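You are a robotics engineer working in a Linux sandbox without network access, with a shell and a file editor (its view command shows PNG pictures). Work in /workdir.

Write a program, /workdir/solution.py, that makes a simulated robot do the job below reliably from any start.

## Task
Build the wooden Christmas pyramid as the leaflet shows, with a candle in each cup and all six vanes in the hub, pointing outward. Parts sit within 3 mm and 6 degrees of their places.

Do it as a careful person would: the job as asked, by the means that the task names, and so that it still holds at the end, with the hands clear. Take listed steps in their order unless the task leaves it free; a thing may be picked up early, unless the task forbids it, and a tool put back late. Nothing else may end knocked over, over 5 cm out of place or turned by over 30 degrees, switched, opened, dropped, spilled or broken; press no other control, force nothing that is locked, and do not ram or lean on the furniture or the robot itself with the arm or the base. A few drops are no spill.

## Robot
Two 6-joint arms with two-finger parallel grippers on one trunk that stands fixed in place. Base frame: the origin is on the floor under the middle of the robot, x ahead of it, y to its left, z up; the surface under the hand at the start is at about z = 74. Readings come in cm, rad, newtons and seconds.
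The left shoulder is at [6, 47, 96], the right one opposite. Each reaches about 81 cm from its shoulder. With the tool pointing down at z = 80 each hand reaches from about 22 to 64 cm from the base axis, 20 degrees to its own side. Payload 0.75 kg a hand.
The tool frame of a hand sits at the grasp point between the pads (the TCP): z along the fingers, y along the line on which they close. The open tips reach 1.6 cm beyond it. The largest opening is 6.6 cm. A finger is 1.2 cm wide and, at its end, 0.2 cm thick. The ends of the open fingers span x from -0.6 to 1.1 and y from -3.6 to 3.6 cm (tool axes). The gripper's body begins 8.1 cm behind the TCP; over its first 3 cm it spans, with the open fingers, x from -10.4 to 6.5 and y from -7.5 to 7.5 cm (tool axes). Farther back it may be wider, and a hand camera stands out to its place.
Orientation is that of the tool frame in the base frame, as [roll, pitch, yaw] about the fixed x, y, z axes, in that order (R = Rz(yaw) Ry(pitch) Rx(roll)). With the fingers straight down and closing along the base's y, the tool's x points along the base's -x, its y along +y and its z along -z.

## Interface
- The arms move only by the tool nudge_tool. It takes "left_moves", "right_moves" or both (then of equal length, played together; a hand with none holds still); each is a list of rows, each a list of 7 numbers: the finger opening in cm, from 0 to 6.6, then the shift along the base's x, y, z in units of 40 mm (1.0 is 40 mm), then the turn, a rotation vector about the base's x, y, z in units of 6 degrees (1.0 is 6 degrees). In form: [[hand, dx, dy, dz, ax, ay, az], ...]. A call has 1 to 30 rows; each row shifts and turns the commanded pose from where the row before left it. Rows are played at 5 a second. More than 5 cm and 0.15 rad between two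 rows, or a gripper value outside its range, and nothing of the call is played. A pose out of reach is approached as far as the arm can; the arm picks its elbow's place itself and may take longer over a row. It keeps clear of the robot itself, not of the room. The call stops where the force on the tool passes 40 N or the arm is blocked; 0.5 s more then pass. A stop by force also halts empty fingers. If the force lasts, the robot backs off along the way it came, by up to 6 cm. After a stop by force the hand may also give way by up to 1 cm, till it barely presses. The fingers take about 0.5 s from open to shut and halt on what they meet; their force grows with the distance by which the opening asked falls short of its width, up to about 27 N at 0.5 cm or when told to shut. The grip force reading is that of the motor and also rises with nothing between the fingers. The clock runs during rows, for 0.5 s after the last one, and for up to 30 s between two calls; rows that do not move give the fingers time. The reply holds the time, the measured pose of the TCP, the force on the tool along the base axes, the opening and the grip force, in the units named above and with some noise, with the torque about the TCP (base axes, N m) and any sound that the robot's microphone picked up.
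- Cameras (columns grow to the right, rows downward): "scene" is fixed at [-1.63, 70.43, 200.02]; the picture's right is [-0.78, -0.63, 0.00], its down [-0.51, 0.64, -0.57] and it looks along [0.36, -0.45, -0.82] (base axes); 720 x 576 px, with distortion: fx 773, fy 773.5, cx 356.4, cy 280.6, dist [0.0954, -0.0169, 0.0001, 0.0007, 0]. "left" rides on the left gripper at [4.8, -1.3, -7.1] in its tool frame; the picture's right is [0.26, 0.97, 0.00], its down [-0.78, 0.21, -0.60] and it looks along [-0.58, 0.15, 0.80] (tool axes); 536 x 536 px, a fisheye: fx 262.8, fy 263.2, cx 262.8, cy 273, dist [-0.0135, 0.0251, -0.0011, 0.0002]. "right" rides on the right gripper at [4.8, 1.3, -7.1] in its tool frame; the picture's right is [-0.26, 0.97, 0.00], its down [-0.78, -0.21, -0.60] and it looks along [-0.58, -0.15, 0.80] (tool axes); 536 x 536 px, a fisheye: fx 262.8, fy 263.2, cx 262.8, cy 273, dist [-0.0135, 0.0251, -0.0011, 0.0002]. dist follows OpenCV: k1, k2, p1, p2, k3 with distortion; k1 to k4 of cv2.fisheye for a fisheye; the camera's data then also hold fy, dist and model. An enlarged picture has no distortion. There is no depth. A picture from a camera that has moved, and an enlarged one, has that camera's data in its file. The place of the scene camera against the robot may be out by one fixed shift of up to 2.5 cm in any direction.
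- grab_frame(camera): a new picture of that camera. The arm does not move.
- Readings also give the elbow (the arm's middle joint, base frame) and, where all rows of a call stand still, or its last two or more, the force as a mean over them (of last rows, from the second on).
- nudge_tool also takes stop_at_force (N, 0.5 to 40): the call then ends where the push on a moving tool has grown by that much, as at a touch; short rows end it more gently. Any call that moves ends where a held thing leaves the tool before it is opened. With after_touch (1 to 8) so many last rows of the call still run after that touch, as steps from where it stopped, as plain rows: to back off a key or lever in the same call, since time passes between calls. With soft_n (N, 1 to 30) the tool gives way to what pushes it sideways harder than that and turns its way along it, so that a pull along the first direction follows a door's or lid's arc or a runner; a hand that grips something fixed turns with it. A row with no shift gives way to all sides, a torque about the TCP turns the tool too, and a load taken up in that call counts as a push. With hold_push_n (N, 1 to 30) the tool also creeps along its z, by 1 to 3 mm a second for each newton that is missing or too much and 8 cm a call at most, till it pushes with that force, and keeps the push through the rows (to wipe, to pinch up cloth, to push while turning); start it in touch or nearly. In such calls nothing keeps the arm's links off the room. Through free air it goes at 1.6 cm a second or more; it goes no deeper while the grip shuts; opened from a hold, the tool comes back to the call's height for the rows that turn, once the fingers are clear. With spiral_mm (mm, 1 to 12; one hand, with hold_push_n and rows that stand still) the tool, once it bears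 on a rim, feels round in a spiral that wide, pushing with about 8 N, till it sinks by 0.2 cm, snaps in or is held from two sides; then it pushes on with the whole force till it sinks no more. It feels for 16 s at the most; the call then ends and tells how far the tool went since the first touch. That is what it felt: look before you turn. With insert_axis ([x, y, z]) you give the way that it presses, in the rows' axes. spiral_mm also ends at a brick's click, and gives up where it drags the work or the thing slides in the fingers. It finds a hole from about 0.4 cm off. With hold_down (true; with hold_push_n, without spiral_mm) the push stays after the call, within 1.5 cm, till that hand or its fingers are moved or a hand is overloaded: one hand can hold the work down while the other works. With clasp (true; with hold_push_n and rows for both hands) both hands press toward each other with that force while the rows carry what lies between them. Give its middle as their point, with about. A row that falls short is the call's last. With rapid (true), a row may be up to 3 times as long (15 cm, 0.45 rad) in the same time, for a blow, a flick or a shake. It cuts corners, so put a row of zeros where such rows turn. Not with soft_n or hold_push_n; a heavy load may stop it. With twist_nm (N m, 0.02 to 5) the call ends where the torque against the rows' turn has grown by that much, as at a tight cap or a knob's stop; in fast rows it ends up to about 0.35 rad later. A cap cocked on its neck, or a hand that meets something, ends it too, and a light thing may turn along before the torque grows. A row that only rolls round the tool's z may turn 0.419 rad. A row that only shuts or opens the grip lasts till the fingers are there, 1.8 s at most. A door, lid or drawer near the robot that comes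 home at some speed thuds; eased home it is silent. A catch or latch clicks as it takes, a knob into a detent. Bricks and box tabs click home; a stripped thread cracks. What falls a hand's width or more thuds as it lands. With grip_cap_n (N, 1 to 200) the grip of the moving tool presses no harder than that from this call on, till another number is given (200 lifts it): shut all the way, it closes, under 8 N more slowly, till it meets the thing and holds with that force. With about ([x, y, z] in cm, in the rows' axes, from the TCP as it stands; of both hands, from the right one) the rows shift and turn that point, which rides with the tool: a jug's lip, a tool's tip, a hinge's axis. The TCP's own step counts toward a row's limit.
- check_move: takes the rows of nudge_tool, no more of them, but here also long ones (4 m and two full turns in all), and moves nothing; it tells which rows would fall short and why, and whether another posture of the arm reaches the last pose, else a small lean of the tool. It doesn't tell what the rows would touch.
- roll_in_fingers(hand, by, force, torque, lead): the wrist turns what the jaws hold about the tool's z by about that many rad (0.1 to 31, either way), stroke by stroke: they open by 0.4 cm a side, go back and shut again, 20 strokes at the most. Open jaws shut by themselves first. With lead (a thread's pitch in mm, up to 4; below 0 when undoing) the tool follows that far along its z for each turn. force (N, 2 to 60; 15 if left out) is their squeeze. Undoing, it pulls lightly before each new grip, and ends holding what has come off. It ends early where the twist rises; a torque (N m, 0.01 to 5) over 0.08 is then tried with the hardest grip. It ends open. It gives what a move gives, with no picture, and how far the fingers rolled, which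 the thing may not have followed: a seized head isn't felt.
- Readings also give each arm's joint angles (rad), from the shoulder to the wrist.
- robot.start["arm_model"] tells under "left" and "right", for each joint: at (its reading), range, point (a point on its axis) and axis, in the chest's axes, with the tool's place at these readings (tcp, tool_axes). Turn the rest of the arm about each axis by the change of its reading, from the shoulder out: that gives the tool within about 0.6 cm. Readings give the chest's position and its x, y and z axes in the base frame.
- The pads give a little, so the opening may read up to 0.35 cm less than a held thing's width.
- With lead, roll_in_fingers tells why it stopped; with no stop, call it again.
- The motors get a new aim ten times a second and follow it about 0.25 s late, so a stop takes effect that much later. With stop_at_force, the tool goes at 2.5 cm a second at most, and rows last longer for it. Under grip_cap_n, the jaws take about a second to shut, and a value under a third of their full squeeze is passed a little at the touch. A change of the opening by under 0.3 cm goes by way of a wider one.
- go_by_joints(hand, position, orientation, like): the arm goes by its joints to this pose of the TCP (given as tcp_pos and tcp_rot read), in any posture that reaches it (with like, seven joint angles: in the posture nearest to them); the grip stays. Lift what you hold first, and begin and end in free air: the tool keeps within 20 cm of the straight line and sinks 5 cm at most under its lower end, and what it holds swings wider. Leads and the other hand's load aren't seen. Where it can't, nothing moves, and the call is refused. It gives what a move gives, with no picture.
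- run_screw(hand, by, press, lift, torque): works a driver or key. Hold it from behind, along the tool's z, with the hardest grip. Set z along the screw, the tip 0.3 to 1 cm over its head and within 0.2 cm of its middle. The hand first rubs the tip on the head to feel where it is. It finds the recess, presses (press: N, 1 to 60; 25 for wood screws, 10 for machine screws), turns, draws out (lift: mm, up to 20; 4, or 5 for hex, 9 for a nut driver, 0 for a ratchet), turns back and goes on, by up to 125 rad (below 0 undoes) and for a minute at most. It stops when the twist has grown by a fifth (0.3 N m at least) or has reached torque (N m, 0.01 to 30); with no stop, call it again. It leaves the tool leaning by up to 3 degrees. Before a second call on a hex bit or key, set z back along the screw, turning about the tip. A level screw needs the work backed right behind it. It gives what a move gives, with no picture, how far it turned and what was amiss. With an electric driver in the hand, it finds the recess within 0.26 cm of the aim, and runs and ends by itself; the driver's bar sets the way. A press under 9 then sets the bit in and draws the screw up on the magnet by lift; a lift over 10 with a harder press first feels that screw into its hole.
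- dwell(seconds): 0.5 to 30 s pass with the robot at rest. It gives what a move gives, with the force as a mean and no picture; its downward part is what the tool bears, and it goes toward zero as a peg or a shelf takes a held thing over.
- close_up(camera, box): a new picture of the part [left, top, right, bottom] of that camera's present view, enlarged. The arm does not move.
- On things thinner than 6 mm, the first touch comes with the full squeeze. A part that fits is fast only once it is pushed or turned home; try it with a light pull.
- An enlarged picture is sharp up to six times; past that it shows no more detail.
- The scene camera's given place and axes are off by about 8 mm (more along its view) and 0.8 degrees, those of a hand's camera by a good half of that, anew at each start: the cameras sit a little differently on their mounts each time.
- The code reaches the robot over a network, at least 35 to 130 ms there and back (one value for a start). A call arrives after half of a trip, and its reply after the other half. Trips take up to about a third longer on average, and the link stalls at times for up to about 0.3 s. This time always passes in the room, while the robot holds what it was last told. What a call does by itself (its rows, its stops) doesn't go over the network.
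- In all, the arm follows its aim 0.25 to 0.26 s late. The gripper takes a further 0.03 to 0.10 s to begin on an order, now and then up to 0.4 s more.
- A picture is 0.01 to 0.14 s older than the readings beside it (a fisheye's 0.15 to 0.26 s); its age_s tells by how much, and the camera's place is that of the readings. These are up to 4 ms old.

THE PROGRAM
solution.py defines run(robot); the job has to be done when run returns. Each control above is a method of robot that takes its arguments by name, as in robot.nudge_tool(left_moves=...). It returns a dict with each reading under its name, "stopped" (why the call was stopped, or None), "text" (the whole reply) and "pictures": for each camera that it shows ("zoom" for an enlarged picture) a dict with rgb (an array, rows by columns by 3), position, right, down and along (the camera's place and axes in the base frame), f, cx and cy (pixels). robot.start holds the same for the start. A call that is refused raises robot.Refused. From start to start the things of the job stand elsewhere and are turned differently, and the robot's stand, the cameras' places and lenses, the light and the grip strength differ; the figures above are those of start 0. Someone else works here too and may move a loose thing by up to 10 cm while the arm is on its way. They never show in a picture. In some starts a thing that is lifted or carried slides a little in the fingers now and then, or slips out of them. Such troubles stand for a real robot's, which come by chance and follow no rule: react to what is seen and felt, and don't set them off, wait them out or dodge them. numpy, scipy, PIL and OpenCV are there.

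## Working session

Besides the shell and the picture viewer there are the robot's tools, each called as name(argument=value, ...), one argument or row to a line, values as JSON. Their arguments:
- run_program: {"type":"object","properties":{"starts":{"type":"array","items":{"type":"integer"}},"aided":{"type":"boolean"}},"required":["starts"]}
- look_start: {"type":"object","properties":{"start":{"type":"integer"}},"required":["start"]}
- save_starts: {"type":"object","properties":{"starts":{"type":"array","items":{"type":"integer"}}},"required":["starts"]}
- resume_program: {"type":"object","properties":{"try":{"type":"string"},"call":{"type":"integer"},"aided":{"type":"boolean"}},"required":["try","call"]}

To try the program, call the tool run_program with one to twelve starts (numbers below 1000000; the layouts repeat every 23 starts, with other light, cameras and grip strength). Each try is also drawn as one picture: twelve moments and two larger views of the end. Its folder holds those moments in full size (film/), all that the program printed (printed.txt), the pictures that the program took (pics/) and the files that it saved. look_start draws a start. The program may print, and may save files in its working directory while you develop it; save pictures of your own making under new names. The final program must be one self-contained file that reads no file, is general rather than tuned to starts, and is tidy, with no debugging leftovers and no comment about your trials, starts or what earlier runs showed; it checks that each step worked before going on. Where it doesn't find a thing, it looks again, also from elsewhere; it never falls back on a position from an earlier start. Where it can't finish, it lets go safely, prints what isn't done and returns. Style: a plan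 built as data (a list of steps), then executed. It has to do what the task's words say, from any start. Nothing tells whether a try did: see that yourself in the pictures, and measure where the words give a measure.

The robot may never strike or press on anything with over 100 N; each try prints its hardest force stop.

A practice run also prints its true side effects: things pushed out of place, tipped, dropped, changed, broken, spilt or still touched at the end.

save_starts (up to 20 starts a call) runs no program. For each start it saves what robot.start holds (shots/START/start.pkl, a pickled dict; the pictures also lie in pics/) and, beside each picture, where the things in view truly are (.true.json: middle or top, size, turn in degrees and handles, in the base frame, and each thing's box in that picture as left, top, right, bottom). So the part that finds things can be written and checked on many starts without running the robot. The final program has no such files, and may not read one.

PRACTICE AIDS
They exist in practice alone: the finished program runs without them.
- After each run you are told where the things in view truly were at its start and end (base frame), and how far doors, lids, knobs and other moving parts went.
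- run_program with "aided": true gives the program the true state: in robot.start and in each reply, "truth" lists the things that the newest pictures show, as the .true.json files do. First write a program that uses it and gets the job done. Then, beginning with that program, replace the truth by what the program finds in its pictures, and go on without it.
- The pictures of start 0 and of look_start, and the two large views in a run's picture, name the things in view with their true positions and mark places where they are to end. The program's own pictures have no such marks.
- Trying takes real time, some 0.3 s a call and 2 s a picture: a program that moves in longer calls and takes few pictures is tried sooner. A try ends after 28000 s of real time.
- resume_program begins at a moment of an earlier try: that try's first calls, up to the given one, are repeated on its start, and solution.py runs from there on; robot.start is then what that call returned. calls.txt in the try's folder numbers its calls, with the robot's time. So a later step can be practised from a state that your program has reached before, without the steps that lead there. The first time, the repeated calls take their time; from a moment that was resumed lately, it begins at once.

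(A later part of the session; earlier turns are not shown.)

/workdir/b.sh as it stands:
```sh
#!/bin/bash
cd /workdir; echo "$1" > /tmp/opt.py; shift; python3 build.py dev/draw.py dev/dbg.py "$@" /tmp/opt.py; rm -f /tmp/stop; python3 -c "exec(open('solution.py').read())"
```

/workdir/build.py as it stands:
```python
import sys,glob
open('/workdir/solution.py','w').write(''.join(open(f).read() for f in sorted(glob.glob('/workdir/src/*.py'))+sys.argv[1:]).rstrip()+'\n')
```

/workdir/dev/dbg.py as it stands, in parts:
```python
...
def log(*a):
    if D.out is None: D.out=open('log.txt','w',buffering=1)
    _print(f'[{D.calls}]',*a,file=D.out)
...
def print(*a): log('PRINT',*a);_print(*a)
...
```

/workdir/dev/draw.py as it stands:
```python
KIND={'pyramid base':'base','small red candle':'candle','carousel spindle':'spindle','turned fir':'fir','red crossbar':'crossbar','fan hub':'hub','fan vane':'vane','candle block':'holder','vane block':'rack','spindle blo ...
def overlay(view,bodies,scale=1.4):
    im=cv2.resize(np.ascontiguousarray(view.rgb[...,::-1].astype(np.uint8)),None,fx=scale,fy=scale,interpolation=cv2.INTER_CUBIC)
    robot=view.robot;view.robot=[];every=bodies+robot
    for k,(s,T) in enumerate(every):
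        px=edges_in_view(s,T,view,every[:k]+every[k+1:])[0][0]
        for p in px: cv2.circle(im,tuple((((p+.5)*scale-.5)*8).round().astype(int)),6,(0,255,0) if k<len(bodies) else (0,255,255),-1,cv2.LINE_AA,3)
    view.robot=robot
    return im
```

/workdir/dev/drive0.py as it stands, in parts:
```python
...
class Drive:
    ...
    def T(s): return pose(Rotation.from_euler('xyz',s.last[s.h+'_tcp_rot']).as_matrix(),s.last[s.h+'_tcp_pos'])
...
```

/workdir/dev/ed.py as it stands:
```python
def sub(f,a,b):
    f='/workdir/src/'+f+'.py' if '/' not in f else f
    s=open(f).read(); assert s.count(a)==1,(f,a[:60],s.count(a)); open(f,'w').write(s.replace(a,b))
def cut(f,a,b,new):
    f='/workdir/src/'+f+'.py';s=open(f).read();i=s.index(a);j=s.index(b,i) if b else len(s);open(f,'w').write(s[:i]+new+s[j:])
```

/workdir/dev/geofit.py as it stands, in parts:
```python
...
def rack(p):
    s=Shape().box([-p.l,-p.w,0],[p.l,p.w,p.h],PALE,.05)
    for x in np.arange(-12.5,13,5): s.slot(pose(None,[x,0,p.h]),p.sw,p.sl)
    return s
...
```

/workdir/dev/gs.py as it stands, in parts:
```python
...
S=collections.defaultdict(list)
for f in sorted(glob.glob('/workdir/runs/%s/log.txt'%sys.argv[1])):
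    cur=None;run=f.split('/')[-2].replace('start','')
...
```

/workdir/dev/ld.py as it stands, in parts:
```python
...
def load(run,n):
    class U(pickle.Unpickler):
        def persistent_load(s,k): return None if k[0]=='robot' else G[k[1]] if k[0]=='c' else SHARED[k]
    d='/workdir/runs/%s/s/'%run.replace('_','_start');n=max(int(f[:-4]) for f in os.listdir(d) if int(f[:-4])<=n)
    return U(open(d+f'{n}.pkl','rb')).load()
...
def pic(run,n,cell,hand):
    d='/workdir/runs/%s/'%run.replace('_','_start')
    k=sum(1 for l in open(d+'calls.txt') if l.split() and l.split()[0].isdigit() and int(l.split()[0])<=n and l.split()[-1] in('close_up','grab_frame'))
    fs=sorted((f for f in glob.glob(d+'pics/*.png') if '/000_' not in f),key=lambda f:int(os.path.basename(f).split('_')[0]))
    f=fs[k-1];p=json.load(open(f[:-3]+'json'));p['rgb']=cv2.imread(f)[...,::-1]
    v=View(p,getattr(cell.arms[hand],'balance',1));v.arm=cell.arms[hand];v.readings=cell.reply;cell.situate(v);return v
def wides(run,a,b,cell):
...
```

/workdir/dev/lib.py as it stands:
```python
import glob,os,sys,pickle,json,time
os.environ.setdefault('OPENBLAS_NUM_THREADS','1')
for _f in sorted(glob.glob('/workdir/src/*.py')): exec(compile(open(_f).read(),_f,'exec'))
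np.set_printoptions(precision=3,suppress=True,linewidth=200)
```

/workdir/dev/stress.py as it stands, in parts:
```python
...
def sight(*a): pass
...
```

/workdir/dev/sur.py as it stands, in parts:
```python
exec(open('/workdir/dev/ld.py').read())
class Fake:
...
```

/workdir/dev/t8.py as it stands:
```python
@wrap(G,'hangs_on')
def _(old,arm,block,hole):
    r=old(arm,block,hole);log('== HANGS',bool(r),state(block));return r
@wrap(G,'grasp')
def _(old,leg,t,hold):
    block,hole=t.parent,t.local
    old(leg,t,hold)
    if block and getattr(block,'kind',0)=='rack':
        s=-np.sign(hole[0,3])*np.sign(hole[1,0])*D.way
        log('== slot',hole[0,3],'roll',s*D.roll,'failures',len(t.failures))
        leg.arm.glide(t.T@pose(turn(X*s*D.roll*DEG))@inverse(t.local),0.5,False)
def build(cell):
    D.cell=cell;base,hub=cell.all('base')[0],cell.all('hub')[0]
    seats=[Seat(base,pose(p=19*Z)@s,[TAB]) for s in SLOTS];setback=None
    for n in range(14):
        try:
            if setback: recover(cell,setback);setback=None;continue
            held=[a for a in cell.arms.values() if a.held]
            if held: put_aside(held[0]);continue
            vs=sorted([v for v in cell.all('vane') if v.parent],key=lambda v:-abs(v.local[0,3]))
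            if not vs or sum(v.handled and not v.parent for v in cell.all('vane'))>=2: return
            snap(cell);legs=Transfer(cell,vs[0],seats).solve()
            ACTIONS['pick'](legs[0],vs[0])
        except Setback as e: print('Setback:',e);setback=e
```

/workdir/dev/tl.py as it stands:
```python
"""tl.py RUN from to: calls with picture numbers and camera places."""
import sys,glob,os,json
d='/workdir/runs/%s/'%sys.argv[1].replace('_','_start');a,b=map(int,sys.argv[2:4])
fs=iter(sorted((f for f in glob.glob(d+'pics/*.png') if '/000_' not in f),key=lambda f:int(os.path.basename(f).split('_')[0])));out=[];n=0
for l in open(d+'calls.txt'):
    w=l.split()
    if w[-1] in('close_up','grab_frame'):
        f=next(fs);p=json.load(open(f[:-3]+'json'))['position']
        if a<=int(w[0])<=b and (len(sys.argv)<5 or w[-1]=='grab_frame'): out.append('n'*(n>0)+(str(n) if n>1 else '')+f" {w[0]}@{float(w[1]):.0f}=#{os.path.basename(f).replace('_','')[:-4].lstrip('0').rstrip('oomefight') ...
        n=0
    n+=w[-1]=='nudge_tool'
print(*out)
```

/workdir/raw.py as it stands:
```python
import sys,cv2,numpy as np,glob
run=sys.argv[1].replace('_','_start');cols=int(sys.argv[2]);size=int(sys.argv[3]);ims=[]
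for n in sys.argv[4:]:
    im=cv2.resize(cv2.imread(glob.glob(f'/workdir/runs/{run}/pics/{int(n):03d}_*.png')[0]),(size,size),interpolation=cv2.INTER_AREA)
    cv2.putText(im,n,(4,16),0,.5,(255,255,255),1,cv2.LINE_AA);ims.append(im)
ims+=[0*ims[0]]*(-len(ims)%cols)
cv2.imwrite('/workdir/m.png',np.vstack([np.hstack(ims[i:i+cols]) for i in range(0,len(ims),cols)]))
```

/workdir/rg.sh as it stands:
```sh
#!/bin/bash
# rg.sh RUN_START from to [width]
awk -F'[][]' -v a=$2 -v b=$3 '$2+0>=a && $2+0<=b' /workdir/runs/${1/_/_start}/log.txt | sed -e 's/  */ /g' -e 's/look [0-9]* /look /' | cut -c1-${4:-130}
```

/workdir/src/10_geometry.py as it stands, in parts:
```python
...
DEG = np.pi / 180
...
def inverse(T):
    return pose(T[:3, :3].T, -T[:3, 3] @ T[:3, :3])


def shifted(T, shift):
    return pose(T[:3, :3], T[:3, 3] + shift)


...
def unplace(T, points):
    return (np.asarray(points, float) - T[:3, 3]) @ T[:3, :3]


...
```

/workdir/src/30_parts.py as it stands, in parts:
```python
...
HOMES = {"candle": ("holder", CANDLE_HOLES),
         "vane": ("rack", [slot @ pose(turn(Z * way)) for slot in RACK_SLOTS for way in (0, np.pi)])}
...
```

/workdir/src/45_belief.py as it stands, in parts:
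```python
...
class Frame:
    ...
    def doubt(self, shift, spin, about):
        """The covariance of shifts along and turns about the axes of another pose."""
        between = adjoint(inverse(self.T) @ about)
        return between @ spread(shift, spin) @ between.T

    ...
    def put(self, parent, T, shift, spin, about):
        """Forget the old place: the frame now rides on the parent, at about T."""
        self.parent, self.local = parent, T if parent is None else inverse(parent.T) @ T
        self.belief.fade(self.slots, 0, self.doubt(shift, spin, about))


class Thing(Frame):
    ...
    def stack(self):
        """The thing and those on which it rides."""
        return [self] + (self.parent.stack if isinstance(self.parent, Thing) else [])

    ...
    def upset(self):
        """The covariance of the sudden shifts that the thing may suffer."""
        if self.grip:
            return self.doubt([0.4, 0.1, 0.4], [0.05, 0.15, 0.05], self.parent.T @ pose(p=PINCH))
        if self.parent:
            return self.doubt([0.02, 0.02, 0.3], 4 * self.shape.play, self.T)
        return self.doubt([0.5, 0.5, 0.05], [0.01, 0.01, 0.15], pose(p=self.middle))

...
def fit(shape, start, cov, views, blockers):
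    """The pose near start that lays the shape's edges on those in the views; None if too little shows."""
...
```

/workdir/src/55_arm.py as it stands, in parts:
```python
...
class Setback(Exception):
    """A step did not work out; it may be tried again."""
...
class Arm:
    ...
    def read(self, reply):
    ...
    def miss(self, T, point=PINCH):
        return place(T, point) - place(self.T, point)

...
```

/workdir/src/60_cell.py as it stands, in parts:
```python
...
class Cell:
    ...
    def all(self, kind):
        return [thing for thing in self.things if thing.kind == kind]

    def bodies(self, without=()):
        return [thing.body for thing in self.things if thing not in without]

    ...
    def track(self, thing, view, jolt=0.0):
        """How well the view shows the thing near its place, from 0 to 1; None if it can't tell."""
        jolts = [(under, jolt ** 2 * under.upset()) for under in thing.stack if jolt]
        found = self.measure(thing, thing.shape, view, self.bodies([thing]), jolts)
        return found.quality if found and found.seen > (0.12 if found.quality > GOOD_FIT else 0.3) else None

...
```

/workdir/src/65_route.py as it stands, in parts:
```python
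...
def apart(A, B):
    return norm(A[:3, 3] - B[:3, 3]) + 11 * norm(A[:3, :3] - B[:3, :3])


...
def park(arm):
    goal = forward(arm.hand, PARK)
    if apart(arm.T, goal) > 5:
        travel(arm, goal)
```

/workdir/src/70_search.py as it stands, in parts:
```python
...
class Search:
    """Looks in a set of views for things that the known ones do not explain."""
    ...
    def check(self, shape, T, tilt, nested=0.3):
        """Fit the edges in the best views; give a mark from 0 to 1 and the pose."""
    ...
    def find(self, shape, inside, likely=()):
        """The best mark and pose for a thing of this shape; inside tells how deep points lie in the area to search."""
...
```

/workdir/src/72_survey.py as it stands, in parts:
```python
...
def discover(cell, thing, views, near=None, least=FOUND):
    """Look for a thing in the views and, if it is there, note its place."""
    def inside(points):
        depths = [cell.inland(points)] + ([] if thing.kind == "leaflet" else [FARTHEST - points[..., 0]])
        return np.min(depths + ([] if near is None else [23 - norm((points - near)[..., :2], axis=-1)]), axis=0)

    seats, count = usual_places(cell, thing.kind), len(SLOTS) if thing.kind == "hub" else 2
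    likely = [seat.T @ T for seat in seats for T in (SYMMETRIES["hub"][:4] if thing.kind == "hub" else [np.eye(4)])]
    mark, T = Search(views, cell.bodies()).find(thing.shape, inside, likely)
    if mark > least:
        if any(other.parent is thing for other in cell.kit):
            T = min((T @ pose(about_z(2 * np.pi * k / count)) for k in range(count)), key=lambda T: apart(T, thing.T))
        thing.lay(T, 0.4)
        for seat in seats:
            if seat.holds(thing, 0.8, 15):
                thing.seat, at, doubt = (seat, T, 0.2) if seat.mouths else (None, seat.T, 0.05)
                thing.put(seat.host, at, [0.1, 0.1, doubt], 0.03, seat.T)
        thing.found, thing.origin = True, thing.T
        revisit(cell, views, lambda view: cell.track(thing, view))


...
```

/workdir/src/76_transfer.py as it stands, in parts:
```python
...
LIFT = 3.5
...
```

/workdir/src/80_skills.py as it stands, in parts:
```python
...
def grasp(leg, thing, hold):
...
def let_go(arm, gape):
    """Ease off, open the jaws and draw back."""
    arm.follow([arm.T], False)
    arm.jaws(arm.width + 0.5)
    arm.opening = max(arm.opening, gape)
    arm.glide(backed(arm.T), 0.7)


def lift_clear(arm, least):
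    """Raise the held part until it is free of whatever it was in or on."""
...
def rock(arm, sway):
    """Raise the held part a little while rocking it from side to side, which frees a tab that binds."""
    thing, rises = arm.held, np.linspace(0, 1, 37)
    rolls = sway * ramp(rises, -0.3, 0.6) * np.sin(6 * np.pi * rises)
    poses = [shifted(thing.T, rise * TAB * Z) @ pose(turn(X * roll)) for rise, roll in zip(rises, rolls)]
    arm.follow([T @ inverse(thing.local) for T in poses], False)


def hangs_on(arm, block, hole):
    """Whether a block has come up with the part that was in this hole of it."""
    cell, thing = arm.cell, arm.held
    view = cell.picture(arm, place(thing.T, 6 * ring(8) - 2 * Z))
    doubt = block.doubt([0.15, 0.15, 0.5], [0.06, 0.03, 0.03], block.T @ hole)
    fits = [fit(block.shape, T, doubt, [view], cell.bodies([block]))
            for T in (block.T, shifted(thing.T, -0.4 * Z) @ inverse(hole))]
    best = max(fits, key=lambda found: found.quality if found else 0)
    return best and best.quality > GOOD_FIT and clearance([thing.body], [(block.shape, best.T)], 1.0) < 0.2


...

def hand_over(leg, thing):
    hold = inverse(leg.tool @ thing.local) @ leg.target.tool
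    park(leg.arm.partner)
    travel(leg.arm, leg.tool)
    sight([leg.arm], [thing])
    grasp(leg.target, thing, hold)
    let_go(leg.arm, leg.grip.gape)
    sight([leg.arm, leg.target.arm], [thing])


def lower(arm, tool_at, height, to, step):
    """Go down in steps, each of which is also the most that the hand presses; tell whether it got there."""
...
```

```bash
cd /workdir && for s in 225 224 216 223; do echo $s; grep -E "slot|HANGS|PRINT Set|SOUND" runs/035_start$s/log.txt | cut -c1-150; done
```

```text
225
[57] == slot 12.496986691653294 roll -7.0 failures 0
[63] == HANGS True rack est [ 39.01 -34.44  75.3 ] tilt 0 TRUE [39.1, -34.3, 78.7] yaw -76.0 tilt 0
[74] PRINT Setback: the vane binds in the rack
[84] == slot 12.49698669165327 roll -7.0 failures 1
[92] == HANGS True rack est [ 39.02 -34.43  75.3 ] tilt 0 TRUE [39.0, -34.5, 78.4] yaw -77.0 tilt 1
[101] PRINT Setback: the vane binds in the rack
[118] == slot 12.496986691653248 roll -7.0 failures 2
[126] == HANGS False rack est [ 38.9  -34.52  75.31] tilt 0 TRUE [39.1, -34.6, 75.3] yaw -76.0 tilt 0
[156] == slot 7.529587767602655 roll -7.0 failures 0
[162] == HANGS True rack est [ 39.23 -34.57  75.31] tilt 0 TRUE [39.0, -34.6, 78.5] yaw -76.0 tilt 1
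[171] PRINT Setback: the vane binds in the rack
[179] == slot 7.529587767602642 roll -7.0 failures 1
[187] == HANGS True rack est [ 39.12 -34.65  75.31] tilt 0 TRUE [38.7, -35.0, 75.3] yaw -75.0 tilt 0
[198] PRINT Setback: the vane binds in the rack
[211] == slot 7.529587767602642 roll -7.0 failures 2
[219] == HANGS False rack est [ 39.06 -34.76  75.31] tilt 0 TRUE [38.9, -35.1, 75.3] yaw -76.0 tilt 0
[236] PRINT Setback: the vane is not where it was
224
[53] == slot -12.514168174879002 roll -7.0 failures 0
[59] == HANGS True rack est [ 44.71 -24.97  75.3 ] tilt 0 TRUE [44.4, -24.9, 78.6] yaw -92.0 tilt 1
[71] PRINT Setback: the vane binds in the rack
[85] == slot -12.514168174878986 roll -7.0 failures 1
[93] == HANGS False rack est [ 44.69 -24.85  75.3 ] tilt 0 TRUE [45.0, -24.7, 75.3] yaw -92.0 tilt 0
216
[53] == slot -12.53687660184875 roll 7.0 failures 0
[59] == HANGS True rack est [ 34.02 -25.38  75.3 ] tilt 0 TRUE [34.5, -25.4, 78.7] yaw -80.0 tilt 1
[67] PRINT Setback: the vane binds in the rack
[75] == slot -12.53687660184876 roll 7.0 failures 1
[83] == HANGS False rack est [ 34.14 -25.39  75.3 ] tilt 0 TRUE [35.2, -25.3, 75.3] yaw -81.0 tilt 0
[115] == slot -7.521570359304621 roll 7.0 failures 0
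[121] == HANGS True rack est [ 34.75 -25.43  75.35] tilt 0 TRUE [34.8, -25.5, 78.8] yaw -81.0 tilt 1
[130] PRINT Setback: the vane binds in the rack
[138] == slot -7.521570359304622 roll 7.0 failures 1
[146] == HANGS False rack est [ 34.72 -25.39  75.34] tilt 0 TRUE [35.2, -24.9, 75.3] yaw -82.0 tilt 0
223
[55] == slot 12.507189968277302 roll 7.0 failures 0
[61] == HANGS True rack est [ 30.8  -22.66  75.3 ] tilt 0 TRUE [30.9, -22.7, 79.0] yaw -89.0 tilt 2
[69] PRINT Setback: the vane binds in the rack
[77] == slot 12.50718996827731 roll 7.0 failures 1
[85] == HANGS True rack est [ 30.84 -22.68  75.3 ] tilt 0 TRUE [31.5, -22.9, 79.1] yaw -89.0 tilt 2
[94] PRINT Setback: the vane binds in the rack
[102] == slot 12.507189968277324 roll 7.0 failures 2
[110] == HANGS False rack est [ 30.89 -22.72  75.3 ] tilt 0 TRUE [31.9, -22.5, 75.3] yaw -91.0 tilt 0
[145] == slot 2.482191272261796 roll 7.0 failures 0
[151] == HANGS True rack est [ 31.59 -22.51  75.3 ] tilt 0 TRUE [31.8, -22.6, 78.6] yaw -91.0 tilt 2
[160] PRINT Setback: the vane binds in the rack
[171] == slot 2.4821912722617974 roll 7.0 failures 1
[179] == HANGS True rack est [ 31.64 -22.49  75.3 ] tilt 0 TRUE [31.9, -22.3, 78.6] yaw -91.0 tilt 3
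[189] PRINT Setback: the vane binds in the rack
[204] == slot 2.4821912722617974 roll 7.0 failures 2
[212] == HANGS False rack est [ 31.79 -22.31  75.3 ] tilt 0 TRUE [32.2, -22.1, 75.3] yaw -92.0 tilt 0
```

```bash
cd /workdir && ./rg.sh 035_225 179 200 150; python3 -c "
import cv2,numpy as np
ims=[cv2.resize(cv2.imread('runs/035_start225/o/%d.jpg'%n),(500,500)) for n in (185,217) ]
cv2.imwrite('m.png',np.hstack(ims))"; python3 dev/tl.py 035_225 183 189
```

```text
[179] jaws r 0 1.09 moved [-0.28 0. -0.11] [2.7 0.2 2.2]
[179] == slot 7.529587767602642 roll -7.0 failures 1
[180] went [-0.6 1.4 0.5] miss [ 0.3 -0.2 -0.5] F [-5.6 -4.6 2.4]
[185] look r van:97/0.6mm/1.7d
[187] == HANGS True rack est [ 39.12 -34.65 75.31] tilt 0 TRUE [38.7, -35.0, 75.3] yaw -75.0 tilt 0
[188] went [-2.7 -1.5 -6.2] miss [-0.3 1.8 -0.8] F [ 1.2 -0.1 1.7]
[189] went [-0.5 0.4 -6.6] miss [ 0.2 1.3 -0.4] F [-3.4 -1.4 0.9]
[190] went [-0. 0.5 -6. ] miss [ 0.2 0.9 -1. ] F [-3. -1.6 0.8]
[191] went [ 0.8 0.4 -5.7] miss [-0.5 0.4 -1.3] F [ 2. -0.2 2.9]
[192] went [-0.1 -0.2 -3.9] miss [-0.4 0.6 -3.1] F [-5.9 -3.3 4.3]
[193] went [ 0.2 -0.3 -2.2] miss [-0.6 0.9 -4.8] F [-6.6 -4.9 9.5]
[194] went [-0.3 0.2 -1.3] miss [-0.4 0.8 -5.1] F [3.5 0.7 8.9]
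[195] went [ 0. -0.1 -0.5] miss [-0.4 0.8 -4.6] F [ 0.5 -0.5 8.1]
[195] lower 3.46 -> 0.21 (0.10) False
[197] jaws r 1.59 1.58 moved [-0.09 0. 0.09] [ 2.4 1.3 -1.6]
[198] -> vane est [ 41.49 -26.28 76.6 ] tilt 2 TRUE [40.9, -26.7, 76.7] yaw 15.0 tilt 3
[198] PRINT Setback: the vane binds in the rack
[198] == pick vane right w 1.2 tilt 32 camup skew 0 q [0.49 0.75 1.48 0.12 1.46 0.19] t 293.2 real 248 cpu 15
n6 185@276=#216z(38,-25,91)  187@277=#219z(38,-25,91)
```

```bash
cd /workdir && python3 raw.py 035_225 2 500 216 219
```

```text
(no output)
```

View /workdir/m.png

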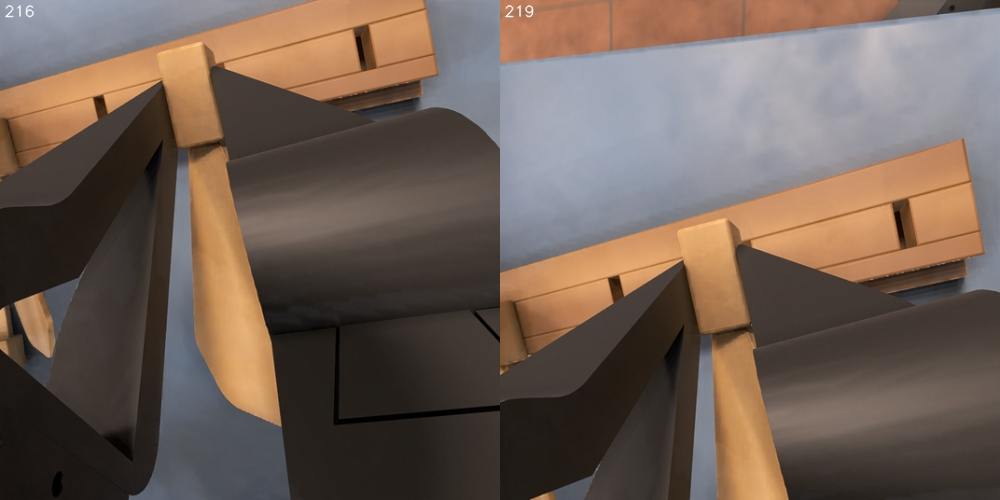

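```bash
cd /workdir && cat dev/ld.py; cat dev/tl.py; cat dev/sur2.py; cat raw.py; ls runs/035_start225/pics | sed -n 215,222p; sed -n 185,188p runs/035_start225/calls.txt | cut -c1-200
```

```text
exec(open('/workdir/dev/lib.py').read())
exec(open('/workdir/dev/draw.py').read())
G=globals()
SHARED={**{('s',k):s for k,s in SHAPES.items()},**{('p',st.part,i,j):p for j,st in enumerate(PLAN) for i,p in enumerate(st.places)}}
def load(run,n):
    class U(pickle.Unpickler):
        def persistent_load(s,k): return None if k[0]=='robot' else G[k[1]] if k[0]=='c' else SHARED[k]
    d='/workdir/runs/%s/s/'%run.replace('_','_start');n=max(int(f[:-4]) for f in os.listdir(d) if int(f[:-4])<=n)
    return U(open(d+f'{n}.pkl','rb')).load()
def moves(run):
    f=open('/workdir/runs/%s/moves.pkl'%run.replace('_','_start'),'rb');M=[]
    while 1:
        try: M.append(pickle.load(f))
        except EOFError: return M
def gname(l):
    return f"{l.action[:3]}{l.arm.hand[0].upper()}{l.grip.width}/{angle(l.tool[:3,2],-Z)/DEG:.0f}{'^' if l.tool[2,0]>0.1 else ''}"+('~%.0f'%(norm(turn_vector(l.grip.skew[:3,:3]))/DEG) if l.action=='pick' and l.grip.skew.trace()<3.99 else '')
import json,glob
def pic(run,n,cell,hand):
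    d='/workdir/runs/%s/'%run.replace('_','_start')
    k=sum(1 for l in open(d+'calls.txt') if l.split() and l.split()[0].isdigit() and int(l.split()[0])<=n and l.split()[-1] in('close_up','grab_frame'))
    fs=sorted((f for f in glob.glob(d+'pics/*.png') if '/000_' not in f),key=lambda f:int(os.path.basename(f).split('_')[0]))
    f=fs[k-1];p=json.load(open(f[:-3]+'json'));p['rgb']=cv2.imread(f)[...,::-1]
    v=View(p,getattr(cell.arms[hand],'balance',1));v.arm=cell.arms[hand];v.readings=cell.reply;cell.situate(v);return v
def wides(run,a,b,cell):
    d='/workdir/runs/%s/'%run.replace('_','_start');M=moves(run);V=[]
    import re
    hands={int(m[1]):m[2] for m in re.finditer(r'look (\d+) ([lr])',open(d+'log.txt').read())}
    for l in open(d+'calls.txt'):
        w=l.split()
        if w[-1]=='grab_frame' and a<=int(w[0])<=b:
            n=int(w[0]);r={}
            for h in SIDE:
                q=[m for m in M if m[1]==h and m[0]<=n][-1][5];T=forward(h,q)
                r.update({h+'_joint angles':np.insert(q,2,0),h+'_tcp_pos':T[:3,3],h+'_tcp_rot':Rotation.from_matrix(T[:3,:3]).as_euler('xyz'),h+'_gripper_width':6.6})
            cell.recall(r);v=pic(run,n,cell,'left' if hands[n]=='l' else 'right');v.readings=r;v.n=n;V.append(v)
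    cell.recall(cell.reply);return V
"""tl.py RUN from to: calls with picture numbers and camera places."""
import sys,glob,os,json
d='/workdir/runs/%s/'%sys.argv[1].replace('_','_start');a,b=map(int,sys.argv[2:4])
fs=iter(sorted((f for f in glob.glob(d+'pics/*.png') if '/000_' not in f),key=lambda f:int(os.path.basename(f).split('_')[0])));out=[];n=0
for l in open(d+'calls.txt'):
    w=l.split()
    if w[-1] in('close_up','grab_frame'):
        f=next(fs);p=json.load(open(f[:-3]+'json'))['position']
        if a<=int(w[0])<=b and (len(sys.argv)<5 or w[-1]=='grab_frame'): out.append('n'*(n>0)+(str(n) if n>1 else '')+f" {w[0]}@{float(w[1]):.0f}=#{os.path.basename(f).replace('_','')[:-4].lstrip('0').rstrip('oomefight')}({p[0]:.0f},{p[1]:.0f},{p[2]:.0f})")
        n=0
    n+=w[-1]=='nudge_tool'
print(*out)
__name__='x';exec(open('/workdir/dev/sur.py').read())
_wides=wides
def survey_views(run):
    """Survey views of a clean run, with tool poses recovered from the cameras' stated places."""
    d='/workdir/runs/%s/'%run.replace('_','_start')
    fs=sorted((f for f in glob.glob(d+'pics/*.png') if '/000_' not in f),key=lambda f:int(os.path.basename(f).split('_')[0]))[:12]
    V=[]
    for f in fs:
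        p=json.load(open(f[:-3]+'json'));p['rgb']=cv2.imread(f)[...,::-1];h='left' if 'left' in os.path.basename(f) else 'right'
        C=pose(Rotation.from_matrix(np.c_[p['right'],p['down'],p['along']]).as_matrix(),p['position']);r={}
        for g in SIDE:
            T=C@inverse(MOUNTS[h]) if g==h else forward(g,PARK)
            r.update({g+'_joint angles':np.insert(joints_for(g,T),2,0),g+'_tcp_pos':T[:3,3],g+'_tcp_rot':Rotation.from_matrix(T[:3,:3]).as_euler('xyz'),g+'_gripper_width':6.6})
        v=View(p);v.readings=r;v.hand=h;V.append(v)
    return d,V
def go(run,seed=None,show=None,quiet=False):
    global overview,RANDOM
    if seed is not None: RANDOM=np.random.default_rng(seed)
    t0=time.time();MARK.clear();d,views=survey_views(run);start=dict(views[0].readings,pictures={})
    for h in SIDE: start['pictures'][h]=dict(json.load(open(d+f'pics/000_{h}.json')),rgb=cv2.imread(d+f'pics/000_{h}.png')[...,::-1])
    cell=Cell(Fake(start));cell.reply=views[-1].readings
    for v in views: v.arm=cell.arms[v.hand];v.rgb=v.rgb*np.float32(v.arm.balance)
    def overview(arm,stray):
        if stray: raise Setback
        for _ in STATIONS: RANDOM.uniform(-1,1,5)
        return [v for v in views if v.arm is arm]
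    try: survey(cell)
    except Setback: pass
    tr=truth(int(run[4:]));out=[]
    E=[min([t.middle-u['centre'] for u in tr if KIND.get(u['name'])==t.kind!='leaflet'],key=norm,default=np.full(3,np.nan)) for t in cell.things];med=np.nanmedian(E,0)
    for t,e in zip(cell.things,E):
        m=min([r for s,r in MARK if s is t.shape and r[1] is not None],key=lambda r:norm(r[1][:3,3]-t.T[:3,3]))[0];e=norm(e-med)
        if m<.55 or e>.75: out.append(f"{t.kind[:3]} {m*100:.0f}/{e*10:.0f}"+f'!!{t.middle.round()}'*int(e>.75))
    miss=[u['centre'] for u in tr if KIND.get(u['name']) not in (None,'leaflet') and min(norm(t.middle-med-u['centre']) for t in cell.things)>1.5]
    g=Search([],[]).floor.reshape(-1,3);p=g[cell.inland(g)>0]
    if not quiet or miss or out: print(run,seed,p.min(0)[:2].astype(int),p.max(0)[:2].astype(int),' '.join(out),'%.0fs'%(time.time()-t0),[(k,round(float(r[0]),2)) for s,r in MARK for k in SHAPES if SHAPES[k] is s and r[0]<FOUND] or '',miss or '',flush=True)
    if show:
        ims=[overlay(views[i],cell.bodies(),.8) for i in show];cv2.imwrite('/workdir/m.png',np.vstack([np.hstack(ims[:3]),np.hstack(ims[3:])]))
    return cell,views
if 'sur2' in sys.argv[0]:
    for st in sys.argv[2:]:
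        for seed in eval(sys.argv[1]): go(st,seed,quiet=len(sys.argv)>3)
import sys,cv2,numpy as np,glob
run=sys.argv[1].replace('_','_start');cols=int(sys.argv[2]);size=int(sys.argv[3]);ims=[]
for n in sys.argv[4:]:
    im=cv2.resize(cv2.imread(glob.glob(f'/workdir/runs/{run}/pics/{int(n):03d}_*.png')[0]),(size,size),interpolation=cv2.INTER_AREA)
    cv2.putText(im,n,(4,16),0,.5,(255,255,255),1,cv2.LINE_AA);ims.append(im)
ims+=[0*ims[0]]*(-len(ims)%cols)
cv2.imwrite('/workdir/m.png',np.vstack([np.hstack(ims[i:i+cols]) for i in range(0,len(ims),cols)]))
185 276.1 s close_up
186 277.2 s dwell
187 277.3 s close_up
188 278.9 s nudge_tool
```

```bash
cd /workdir && cat > /tmp/h.py <<'E'
exec(open('/workdir/dev/ld.py').read())
import re
for run in sys.argv[1:]:
    L=open('/workdir/runs/%s/log.txt'%run.replace('_','_start')).read()
    for m in re.finditer(r'\[(\d+)\] == HANGS (\w+) rack.*TRUE \[.*, (.*)\]',L):
        n=int(m[1]);cell=load(run,n);arm=next(a for a in cell.arms.values() if a.held);thing=arm.held;block=cell.all('rack')[0]
        cell.track(thing,pic(run,n-2,cell,arm.hand),1.0);view=pic(run,n,cell,arm.hand)
        hole=min(HOMES['vane'][1],key=lambda h:apart(block.T@h,thing.T));out=[]
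        for k in range(3):
            hung=shifted(thing.T,-0.3*Z)@inverse(hole)
            a=fit(block.shape,block.T,block.upset()+block.doubt(0.1,0.01,block.T@hole),[view],cell.bodies([block]))
            b=fit(block.shape,hung,block.doubt([0.1,0.1,0.3],[0.06,0.03,0.03],block.T@hole),[view],cell.bodies([block]))
            out.append('%.2f %.2f(%.1f)'%(a.quality,b.quality,unplace(b.T@hole,thing.T[:3,3])[2]))
        print(run,n,m[2],m[3],' | '.join(out))
E
python3 /tmp/h.py 035_225 035_224 035_216 035_223
```

```text
035_225 63 True 78.7 0.78 0.89(-0.1) | 0.78 0.89(-0.1) | 0.78 0.89(-0.1)
035_225 92 True 78.4 0.72 0.94(0.4) | 0.72 0.94(0.4) | 0.72 0.94(0.4)
035_225 126 False 75.3 0.82 0.26(0.3) | 0.83 0.26(0.3) | 0.82 0.26(0.3)
035_225 162 True 78.5 0.44 0.83(0.0) | 0.44 0.83(0.0) | 0.43 0.83(0.0)
035_225 187 True 75.3 0.83 0.81(1.5) | 0.83 0.81(1.5) | 0.83 0.81(1.5)
035_225 219 False 75.3 0.86 0.81(1.7) | 0.86 0.81(1.7) | 0.86 0.77(1.7)
035_224 59 True 78.6 0.73 0.83(0.2) | 0.73 0.83(0.2) | 0.73 0.83(0.2)
035_224 93 False 75.3 0.65 0.35(0.4) | 0.68 0.36(0.3) | 0.73 0.35(0.4)Traceback (most recent call last):
  File "/tmp/h.py", line 13, in <module>
    out.append('%.2f %.2f(%.1f)'%(a.quality,b.quality,unplace(b.T@hole,thing.T[:3,3])[2]))
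                                  ^^^^^^^^^
AttributeError: 'NoneType' object has no attribute 'quality'
```

```bash
cd /workdir && sed -i 's/a.quality,/a.quality if a else 0,/;s/range(3)/range(2)/' /tmp/h.py && python3 /tmp/h.py 035_216 035_223
```

```text
035_216 59 True 78.7 0.00 0.71(0.0) | 0.00 0.71(0.0)
035_216 83 False 75.3 0.00 0.09(0.2) | 0.00 0.09(0.2)
035_216 121 True 78.8 0.73 0.80(0.2) | 0.73 0.80(0.2)
035_216 146 False 75.3 0.90 0.10(-0.3) | 0.90 0.10(-0.3)
035_223 61 True 79.0 0.75 0.68(-0.2) | 0.78 0.68(-0.2)
035_223 85 True 79.1 0.44 0.89(0.1) | 0.44 0.89(0.1)
035_223 110 False 75.3 0.89 0.71(1.5) | 0.89 0.71(1.5)
035_223 151 True 78.6 0.81 0.83(-0.0) | 0.77 0.83(-0.0)
035_223 179 True 78.6 0.70 0.83(0.1) | 0.69 0.83(0.1)
035_223 212 False 75.3 0.80 0.36(0.1) | 0.79 0.15(0.2)
```

```bash
cd /workdir && python3 - <<'E'
exec(open('dev/ed.py').read())
cut('80_skills','    doubt = block.doubt([0.15','def hand_over','''    doubt = block.doubt([0.1, 0.1, 0.3], [0.06, 0.03, 0.03], block.T @ hole)
    found = fit(block.shape, shifted(thing.T, -0.3 * Z) @ inverse(hole), doubt, [view], cell.bodies([block]))
    return found and found.quality > 0.55 and unplace(found.T @ hole, thing.T[:3, 3])[2] < 0.9


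def pick(leg, thing):
    """Take a part up. A vane that brings its block along is put back, to be rocked free the next time."""
    arm, block, hole = leg.arm, thing.kind == "vane" and thing.parent, thing.local
    park(arm.partner)
    grasp(leg, thing, inverse(thing.T) @ leg.tool)
    start = arm.T
    if block and thing.failures:
        rock(arm, min(5 + 2 * len(thing.failures), 10) * DEG)
    lift_clear(arm, LIFT + arm.miss(start)[2])
    sight([arm], [thing])
    if block and hangs_on(arm, block, hole):
        lower(arm, lambda h: shifted(start, h * Z), lambda: -arm.miss(start)[2], 0.2, 0.6)
        thing.grip, thing.failures = None, thing.failures + [(arm, leg.grip.T)]
        thing.put(block, block.T @ hole, 0.1, 0.03, thing.T)
        let_go(arm, leg.grip.gape)
        sight([arm], [block, thing], jolt=2.0)
        raise Setback(f"the {thing.kind} binds in the {block.kind}")


''')
sub('72_survey','''    mark, T = Search(views, cell.bodies()).find(thing.shape, inside, likely)
''','''    riders = [other.body for other in cell.kit if other.found and thing in other.stack[1:]]
    mark, T = Search(views, cell.bodies() + riders).check(*thing.body, 0, 3) if riders else (0, None)
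    if mark < 0.65:
        mark, T = Search(views, cell.bodies()).find(thing.shape, inside, likely)
''')
E
ls runs | grep -E '^02[5-9]' | tr '\n' ' '; cat > /tmp/r.py <<'E'
exec(open('/workdir/dev/ld.py').read())
for run in sys.argv[1:]:
    N=max(int(f[:-4]) for f in os.listdir('/workdir/runs/%s/s'%run.replace('_','_start')))
    cell=load(run,N-40);V=wides(run,N-150,N-40,cell)
    for kind in ('base','hub'):
        thing=cell.all(kind)[0];thing.found=False
        riders = [other.body for other in cell.kit if other.found and thing in other.stack[1:]]
        for vs in (V[-1:],V[-3:]):
            mark, T = Search(vs, cell.bodies() + riders).check(*thing.body, 0, 3)
            m2,T2=Search(vs, cell.bodies() + riders).check(thing.shape,shifted(thing.T,[3,4,0]), 0, 3)
            print(run,kind,len(vs),len(riders),'%.2f %.2f'%(mark,apart(T,thing.T)),'wrong %.2f'%m2)
        thing.found=True
E
python3 /tmp/r.py 026_59 026_61 026_63
```

```text
025_start24 025_start25 025_start26 025_start28 025_start32 025_start34 025_start37 025_start45 025_start46 025_start52 025_start53 025_start54 026_start49 026_start50 026_start56 026_start58 026_start59 026_start61 026_start62 026_start63 026_start64 026_start65 026_start66 026_start67 027_start67 028_start67 029_start103 029_start104 029_start105 029_start106 029_start107 029_start108 029_start109 029_start110 029_start111 029_start112 029_start113 029_start114 026_59 base 1 13 0.36 0.29 wrong 0.02
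026_59 base 3 13 0.52 0.11 wrong -0.33
026_59 hub 1 5 0.39 0.60 wrong 0.09
026_59 hub 3 5 0.54 0.18 wrong -1.04
026_61 base 1 13 0.00 0.00 wrong 0.00
026_61 base 3 13 0.39 0.47 wrong -0.53
026_61 hub 1 5 0.00 0.00 wrong 0.00
026_61 hub 3 5 0.20 0.86 wrong -1.03
026_63 base 1 13 0.45 0.30 wrong -1.89
026_63 base 3 13 0.34 0.24 wrong -0.99
026_63 hub 1 5 0.00 0.00 wrong -1.74
026_63 hub 3 5 0.74 0.72 wrong -0.55
```

```bash
cd /workdir && python3 - <<'E'
exec(open('dev/ed.py').read())
sub('72_survey','''    if mark < 0.65:
        mark, T = Search''','''    if mark <= least:
        mark, T = Search''')
E
./b.sh "D.limit=1500;D.roll=6;D.way=-1" dev/t8.py
```

```text
(no output)
```

run_program(
  starts=[110,109,124,108],
  aided=true,
)

```text
start 110: the program ran to its end; ended at 377 s after 259 calls; force stops 0; side effects: none; picture: runs/036_start110/film.png
truly, at the start (base frame, cm): pyramid base middle [52.0, -5.0, 83.0], turned -90.0 degrees; small red candle middle [34.9, 28.7, 78.1], turned -90.0 degrees; small red candle middle [35.0, 24.7, 78.1], turned -90.0 degrees; small red candle middle [35.0, 20.7, 78.1], turned -90.0 degrees; small red candle middle [35.0, 16.7, 78.1], turned -90.0 degrees; carousel spindle middle [49.7, 33.5, 83.4], turned 138.0 degrees; turned fir middle [36.0, 2.2, 78.0], turned -19.0 degrees; red crossbar middle [65.8, 16.1, 74.6], turned 142.0 degrees; fan hub middle [61.9, -24.2, 76.6], turned -158.0 degrees; fan vane middle [40.1, -21.4, 76.6], turned 13.0 degrees; fan vane middle [41.2, -26.3, 76.6], turned 13.0 degrees; fan vane middle [60.2, -40.2, 75.0], turned 33.0 degrees; fan vane middle [43.4, -36.0, 76.6], turned 13.0 degrees; fan vane middle [33.6, -8.4, 75.0], turned 18.0 degrees; fan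 vane middle [37.5, -55.0, 75.0], turned 136.0 degrees; vane block middle [38.8, -34.5, 75.3], turned -77.0 degrees
truly, at the end (base frame, cm): pyramid base middle [52.0, -5.0, 83.0], turned -90.0 degrees; small red candle middle [34.9, 28.7, 78.1], turned -90.0 degrees; small red candle middle [35.0, 24.7, 78.1], turned -90.0 degrees; small red candle middle [35.0, 20.7, 78.1], turned -90.0 degrees; small red candle middle [35.0, 16.7, 78.1], turned -90.0 degrees; carousel spindle middle [49.7, 33.5, 83.4], turned 138.0 degrees; turned fir middle [36.0, 2.2, 78.0], turned -19.0 degrees; red crossbar middle [65.8, 16.1, 74.6], turned 142.0 degrees; fan hub middle [61.9, -24.2, 76.6], turned -158.0 degrees; fan vane middle [52.4, -29.9, 75.0], turned 119.0 degrees; fan vane middle [41.6, -25.8, 76.8], turned 17.0 degrees; fan vane middle [60.2, -40.2, 75.0], turned 33.0 degrees; fan vane middle [44.4, -35.4, 76.6], turned 17.0 degrees; fan vane middle [33.6, -8.4, 75.0], turned 18.0 degrees; fan vane middle [37.5, -55.0, 75.0], turned 136.0 degrees; vane block middle [39.7, -34.2, 75.3], turned -73.0 degrees
Setback: the vane binds in the rack
Setback: the vane binds in the rack
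Setback: the vane binds in the rack
Setback: the vane binds in the rack
Setback: the vane binds in the rack
Setback: the vane binds in the rack
Not done: candle 1 in a cup, candle 2 in a cup, candle 3 in a cup, candle 4 in a cup, spindle in the bearing, fir over the spindle, crossbar on the posts, hub on the spindle, vane 1 in the hub, vane 2 in the hub, vane 3 in the hub, vane 4 in the hub, vane 5 in the hub, vane 6 in the hub

start 109: the program ran to its end; ended at 262 s after 156 calls; force stops 0; side effects: none; picture: runs/036_start109/film.png
truly, at the start (base frame, cm): pyramid base middle [59.5, 6.6, 83.0], turned 89.0 degrees; small red candle middle [39.5, 41.6, 78.1], turned -86.0 degrees; small red candle middle [39.8, 37.6, 78.1], turned -86.0 degrees; small red candle middle [40.1, 33.7, 78.1], turned -86.0 degrees; small red candle middle [40.4, 29.7, 78.1], turned -86.0 degrees; carousel spindle middle [50.5, 35.0, 84.4], turned -98.0 degrees; turned fir middle [58.2, 23.2, 78.0], turned -99.0 degrees; red crossbar middle [66.7, 34.4, 74.6], turned -89.0 degrees; fan hub middle [63.0, -12.2, 76.6], turned 170.0 degrees; fan vane middle [49.2, -12.6, 76.6], turned -3.0 degrees; fan vane middle [51.7, -22.2, 75.0], turned -10.0 degrees; fan vane middle [38.0, -18.1, 75.0], turned -101.0 degrees; fan vane middle [72.8, -29.6, 75.0], turned 169.0 degrees; fan vane middle [38.1, 6.5, 75.0], turned 51.0 degrees; fan vane middle [47.7, -47.2, 75.0], turned -128.0 degrees; vane block middle [44.3, -24.9, 75.3], turned -93.0 degrees
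truly, at the end (base frame, cm): pyramid base middle [59.5, 6.6, 83.0], turned 89.0 degrees; small red candle middle [39.5, 41.6, 78.1], turned -86.0 degrees; small red candle middle [39.8, 37.6, 78.1], turned -86.0 degrees; small red candle middle [40.1, 33.7, 78.1], turned -86.0 degrees; small red candle middle [40.4, 29.7, 78.1], turned -86.0 degrees; carousel spindle middle [50.5, 35.0, 84.4], turned -98.0 degrees; turned fir middle [58.2, 23.2, 78.0], turned -99.0 degrees; red crossbar middle [66.7, 34.4, 74.6], turned -89.0 degrees; fan hub middle [63.0, -12.2, 76.6], turned 170.0 degrees; fan vane middle [52.6, -36.7, 75.0], turned 139.0 degrees; fan vane middle [52.4, -22.1, 75.0], turned -11.0 degrees; fan vane middle [38.0, -18.1, 75.0], turned -101.0 degrees; fan vane middle [72.8, -29.6, 75.0], turned 169.0 degrees; fan vane middle [38.1, 6.5, 75.0], turned 51.0 degrees; fan vane middle [47.7, -47.2, 75.0], turned -128.0 degrees; candle block middle [39.9, 35.6, 75.0], turned -86.0 degrees
Setback: the vane binds in the rack
Setback: the vane binds in the rack
Not done: candle 1 in a cup, candle 2 in a cup, candle 3 in a cup, candle 4 in a cup, spindle in the bearing, fir over the spindle, crossbar on the posts, hub on the spindle, vane 1 in the hub, vane 2 in the hub, vane 3 in the hub, vane 4 in the hub, vane 5 in the hub, vane 6 in the hub

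start 124: the program ran to its end; ended at 282 s after 182 calls; force stops 0; side effects: none; picture: runs/036_start124/film.png
truly, at the start (base frame, cm): pyramid base middle [54.2, -1.1, 83.0], turned 174.0 degrees; small red candle middle [33.9, 25.2, 78.1], turned -84.0 degrees; small red candle middle [34.3, 21.2, 78.1], turned -84.0 degrees; small red candle middle [34.8, 17.3, 78.1], turned -84.0 degrees; small red candle middle [35.2, 13.3, 78.1], turned -84.0 degrees; carousel spindle middle [47.8, 43.6, 83.9], turned 152.0 degrees; turned fir middle [32.7, 34.2, 78.0], turned -80.0 degrees; red crossbar middle [69.9, 21.2, 74.6], turned -103.0 degrees; fan hub middle [62.8, -20.8, 76.6], turned -88.0 degrees; fan vane middle [34.3, 1.9, 75.0], turned 137.0 degrees; fan vane middle [49.8, -21.1, 75.0], turned 102.0 degrees; fan vane middle [56.6, -48.7, 75.0], turned -13.0 degrees; fan vane middle [63.5, -36.1, 75.0], turned -51.0 degrees; fan vane middle [39.8, -31.9, 76.6], turned 10.0 degrees; fan vane middle [40.7, -36.8, 76.6], turned 10.0 degrees; candle block middle [34.5, 19.3, 75.0], turned -84.0 degrees
truly, at the end (base frame, cm): pyramid base middle [54.2, -1.1, 83.0], turned 174.0 degrees; small red candle middle [33.9, 25.2, 78.1], turned -84.0 degrees; small red candle middle [34.3, 21.2, 78.1], turned -84.0 degrees; small red candle middle [34.8, 17.3, 78.1], turned -84.0 degrees; small red candle middle [35.2, 13.3, 78.1], turned -84.0 degrees; carousel spindle middle [47.8, 43.6, 83.9], turned 152.0 degrees; turned fir middle [32.7, 34.2, 78.0], turned -80.0 degrees; red crossbar middle [69.9, 21.2, 74.6], turned -103.0 degrees; fan hub middle [62.8, -20.8, 76.6], turned -88.0 degrees; fan vane middle [34.3, 1.9,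 75.0], turned 137.0 degrees; fan vane middle [49.8, -21.1, 75.0], turned 102.0 degrees; fan vane middle [56.6, -48.7, 75.0], turned -13.0 degrees; fan vane middle [63.5, -36.1, 75.0], turned -51.0 degrees; fan vane middle [41.0, -29.2, 75.0], turned -86.0 degrees; fan vane middle [48.8, -38.0, 75.0], turned 163.0 degrees; vane block middle [34.9, -24.9, 75.3], turned -81.0 degrees
Setback: the vane binds in the rack
Setback: the vane binds in the rack
Setback: the vane is not where it was
Not done: candle 1 in a cup, candle 2 in a cup, candle 3 in a cup, candle 4 in a cup, spindle in the bearing, fir over the spindle, crossbar on the posts, hub on the spindle, vane 1 in the hub, vane 2 in the hub, vane 3 in the hub, vane 4 in the hub, vane 5 in the hub, vane 6 in the hub

start 108: the program ran to its end; ended at 263 s after 175 calls; force stops 0; side effects: none; picture: runs/036_start108/film.png
truly, at the start (base frame, cm): pyramid base middle [47.0, 5.0, 83.0], turned -90.0 degrees; small red candle middle [27.3, 33.6, 78.1], turned -82.0 degrees; small red candle middle [27.9, 29.7, 78.1], turned -82.0 degrees; small red candle middle [28.4, 25.7, 78.1], turned -82.0 degrees; small red candle middle [29.0, 21.8, 78.1], turned -82.0 degrees; carousel spindle middle [40.2, 24.2, 83.9], turned -150.0 degrees; turned fir middle [63.6, 12.7, 78.0], turned 80.0 degrees; red crossbar middle [67.2, 33.2, 74.6], turned 17.0 degrees; fan hub middle [57.9, -19.6, 76.6], turned 51.0 degrees; fan vane middle [30.1, 1.9, 75.0], turned -137.0 degrees; fan vane middle [46.8, -13.8, 75.0], turned -82.0 degrees; fan vane middle [62.1, -31.8, 75.0], turned -36.0 degrees; fan vane middle [35.4, -25.0, 76.6], turned 2.0 degrees; fan vane middle [48.5, -32.8, 75.0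], turned -30.0 degrees; fan vane middle [35.7, -35.0, 76.6], turned 2.0 degrees; candle block middle [28.1, 27.7, 75.0], turned -82.0 degrees
truly, at the end (base frame, cm): pyramid base middle [47.0, 5.0, 83.0], turned -90.0 degrees; small red candle middle [27.3, 33.6, 78.1], turned -82.0 degrees; small red candle middle [27.9, 29.7, 78.1], turned -82.0 degrees; small red candle middle [28.4, 25.7, 78.1], turned -82.0 degrees; small red candle middle [29.0, 21.8, 78.1], turned -82.0 degrees; carousel spindle middle [40.2, 24.2, 83.9], turned -150.0 degrees; turned fir middle [63.6, 12.7, 78.0], turned 80.0 degrees; red crossbar middle [67.2, 33.2, 74.6], turned 17.0 degrees; fan hub middle [57.9, -19.6, 76.6], turned 51.0 degrees; fan vane middle [30.1, 1.9, 75.0], turned -137.0 degrees; fan vane middle [46.8, -13.8, 75.0], turned -82.0 degrees; fan vane middle [62.1, -31.8, 75.0], turned -36.0 degrees; fan vane middle [57.6, -37.5, 75.0], turned 158.0 degrees; fan vane middle [48.5, -32.8, 75.0], turned -30.0 degrees; fan vane middle [37.4, -44.3, 75.0], turned -146.0 degrees; candle block middle [28.1, 27.7, 75.0], turned -82.0 degrees
Setback: the vane binds in the rack
Setback: the vane binds in the rack
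Not done: candle 1 in a cup, candle 2 in a cup, candle 3 in a cup, candle 4 in a cup, spindle in the bearing, fir over the spindle, crossbar on the posts, hub on the spindle, vane 1 in the hub, vane 2 in the hub, vane 3 in the hub, vane 4 in the hub, vane 5 in the hub, vane 6 in the hub
```

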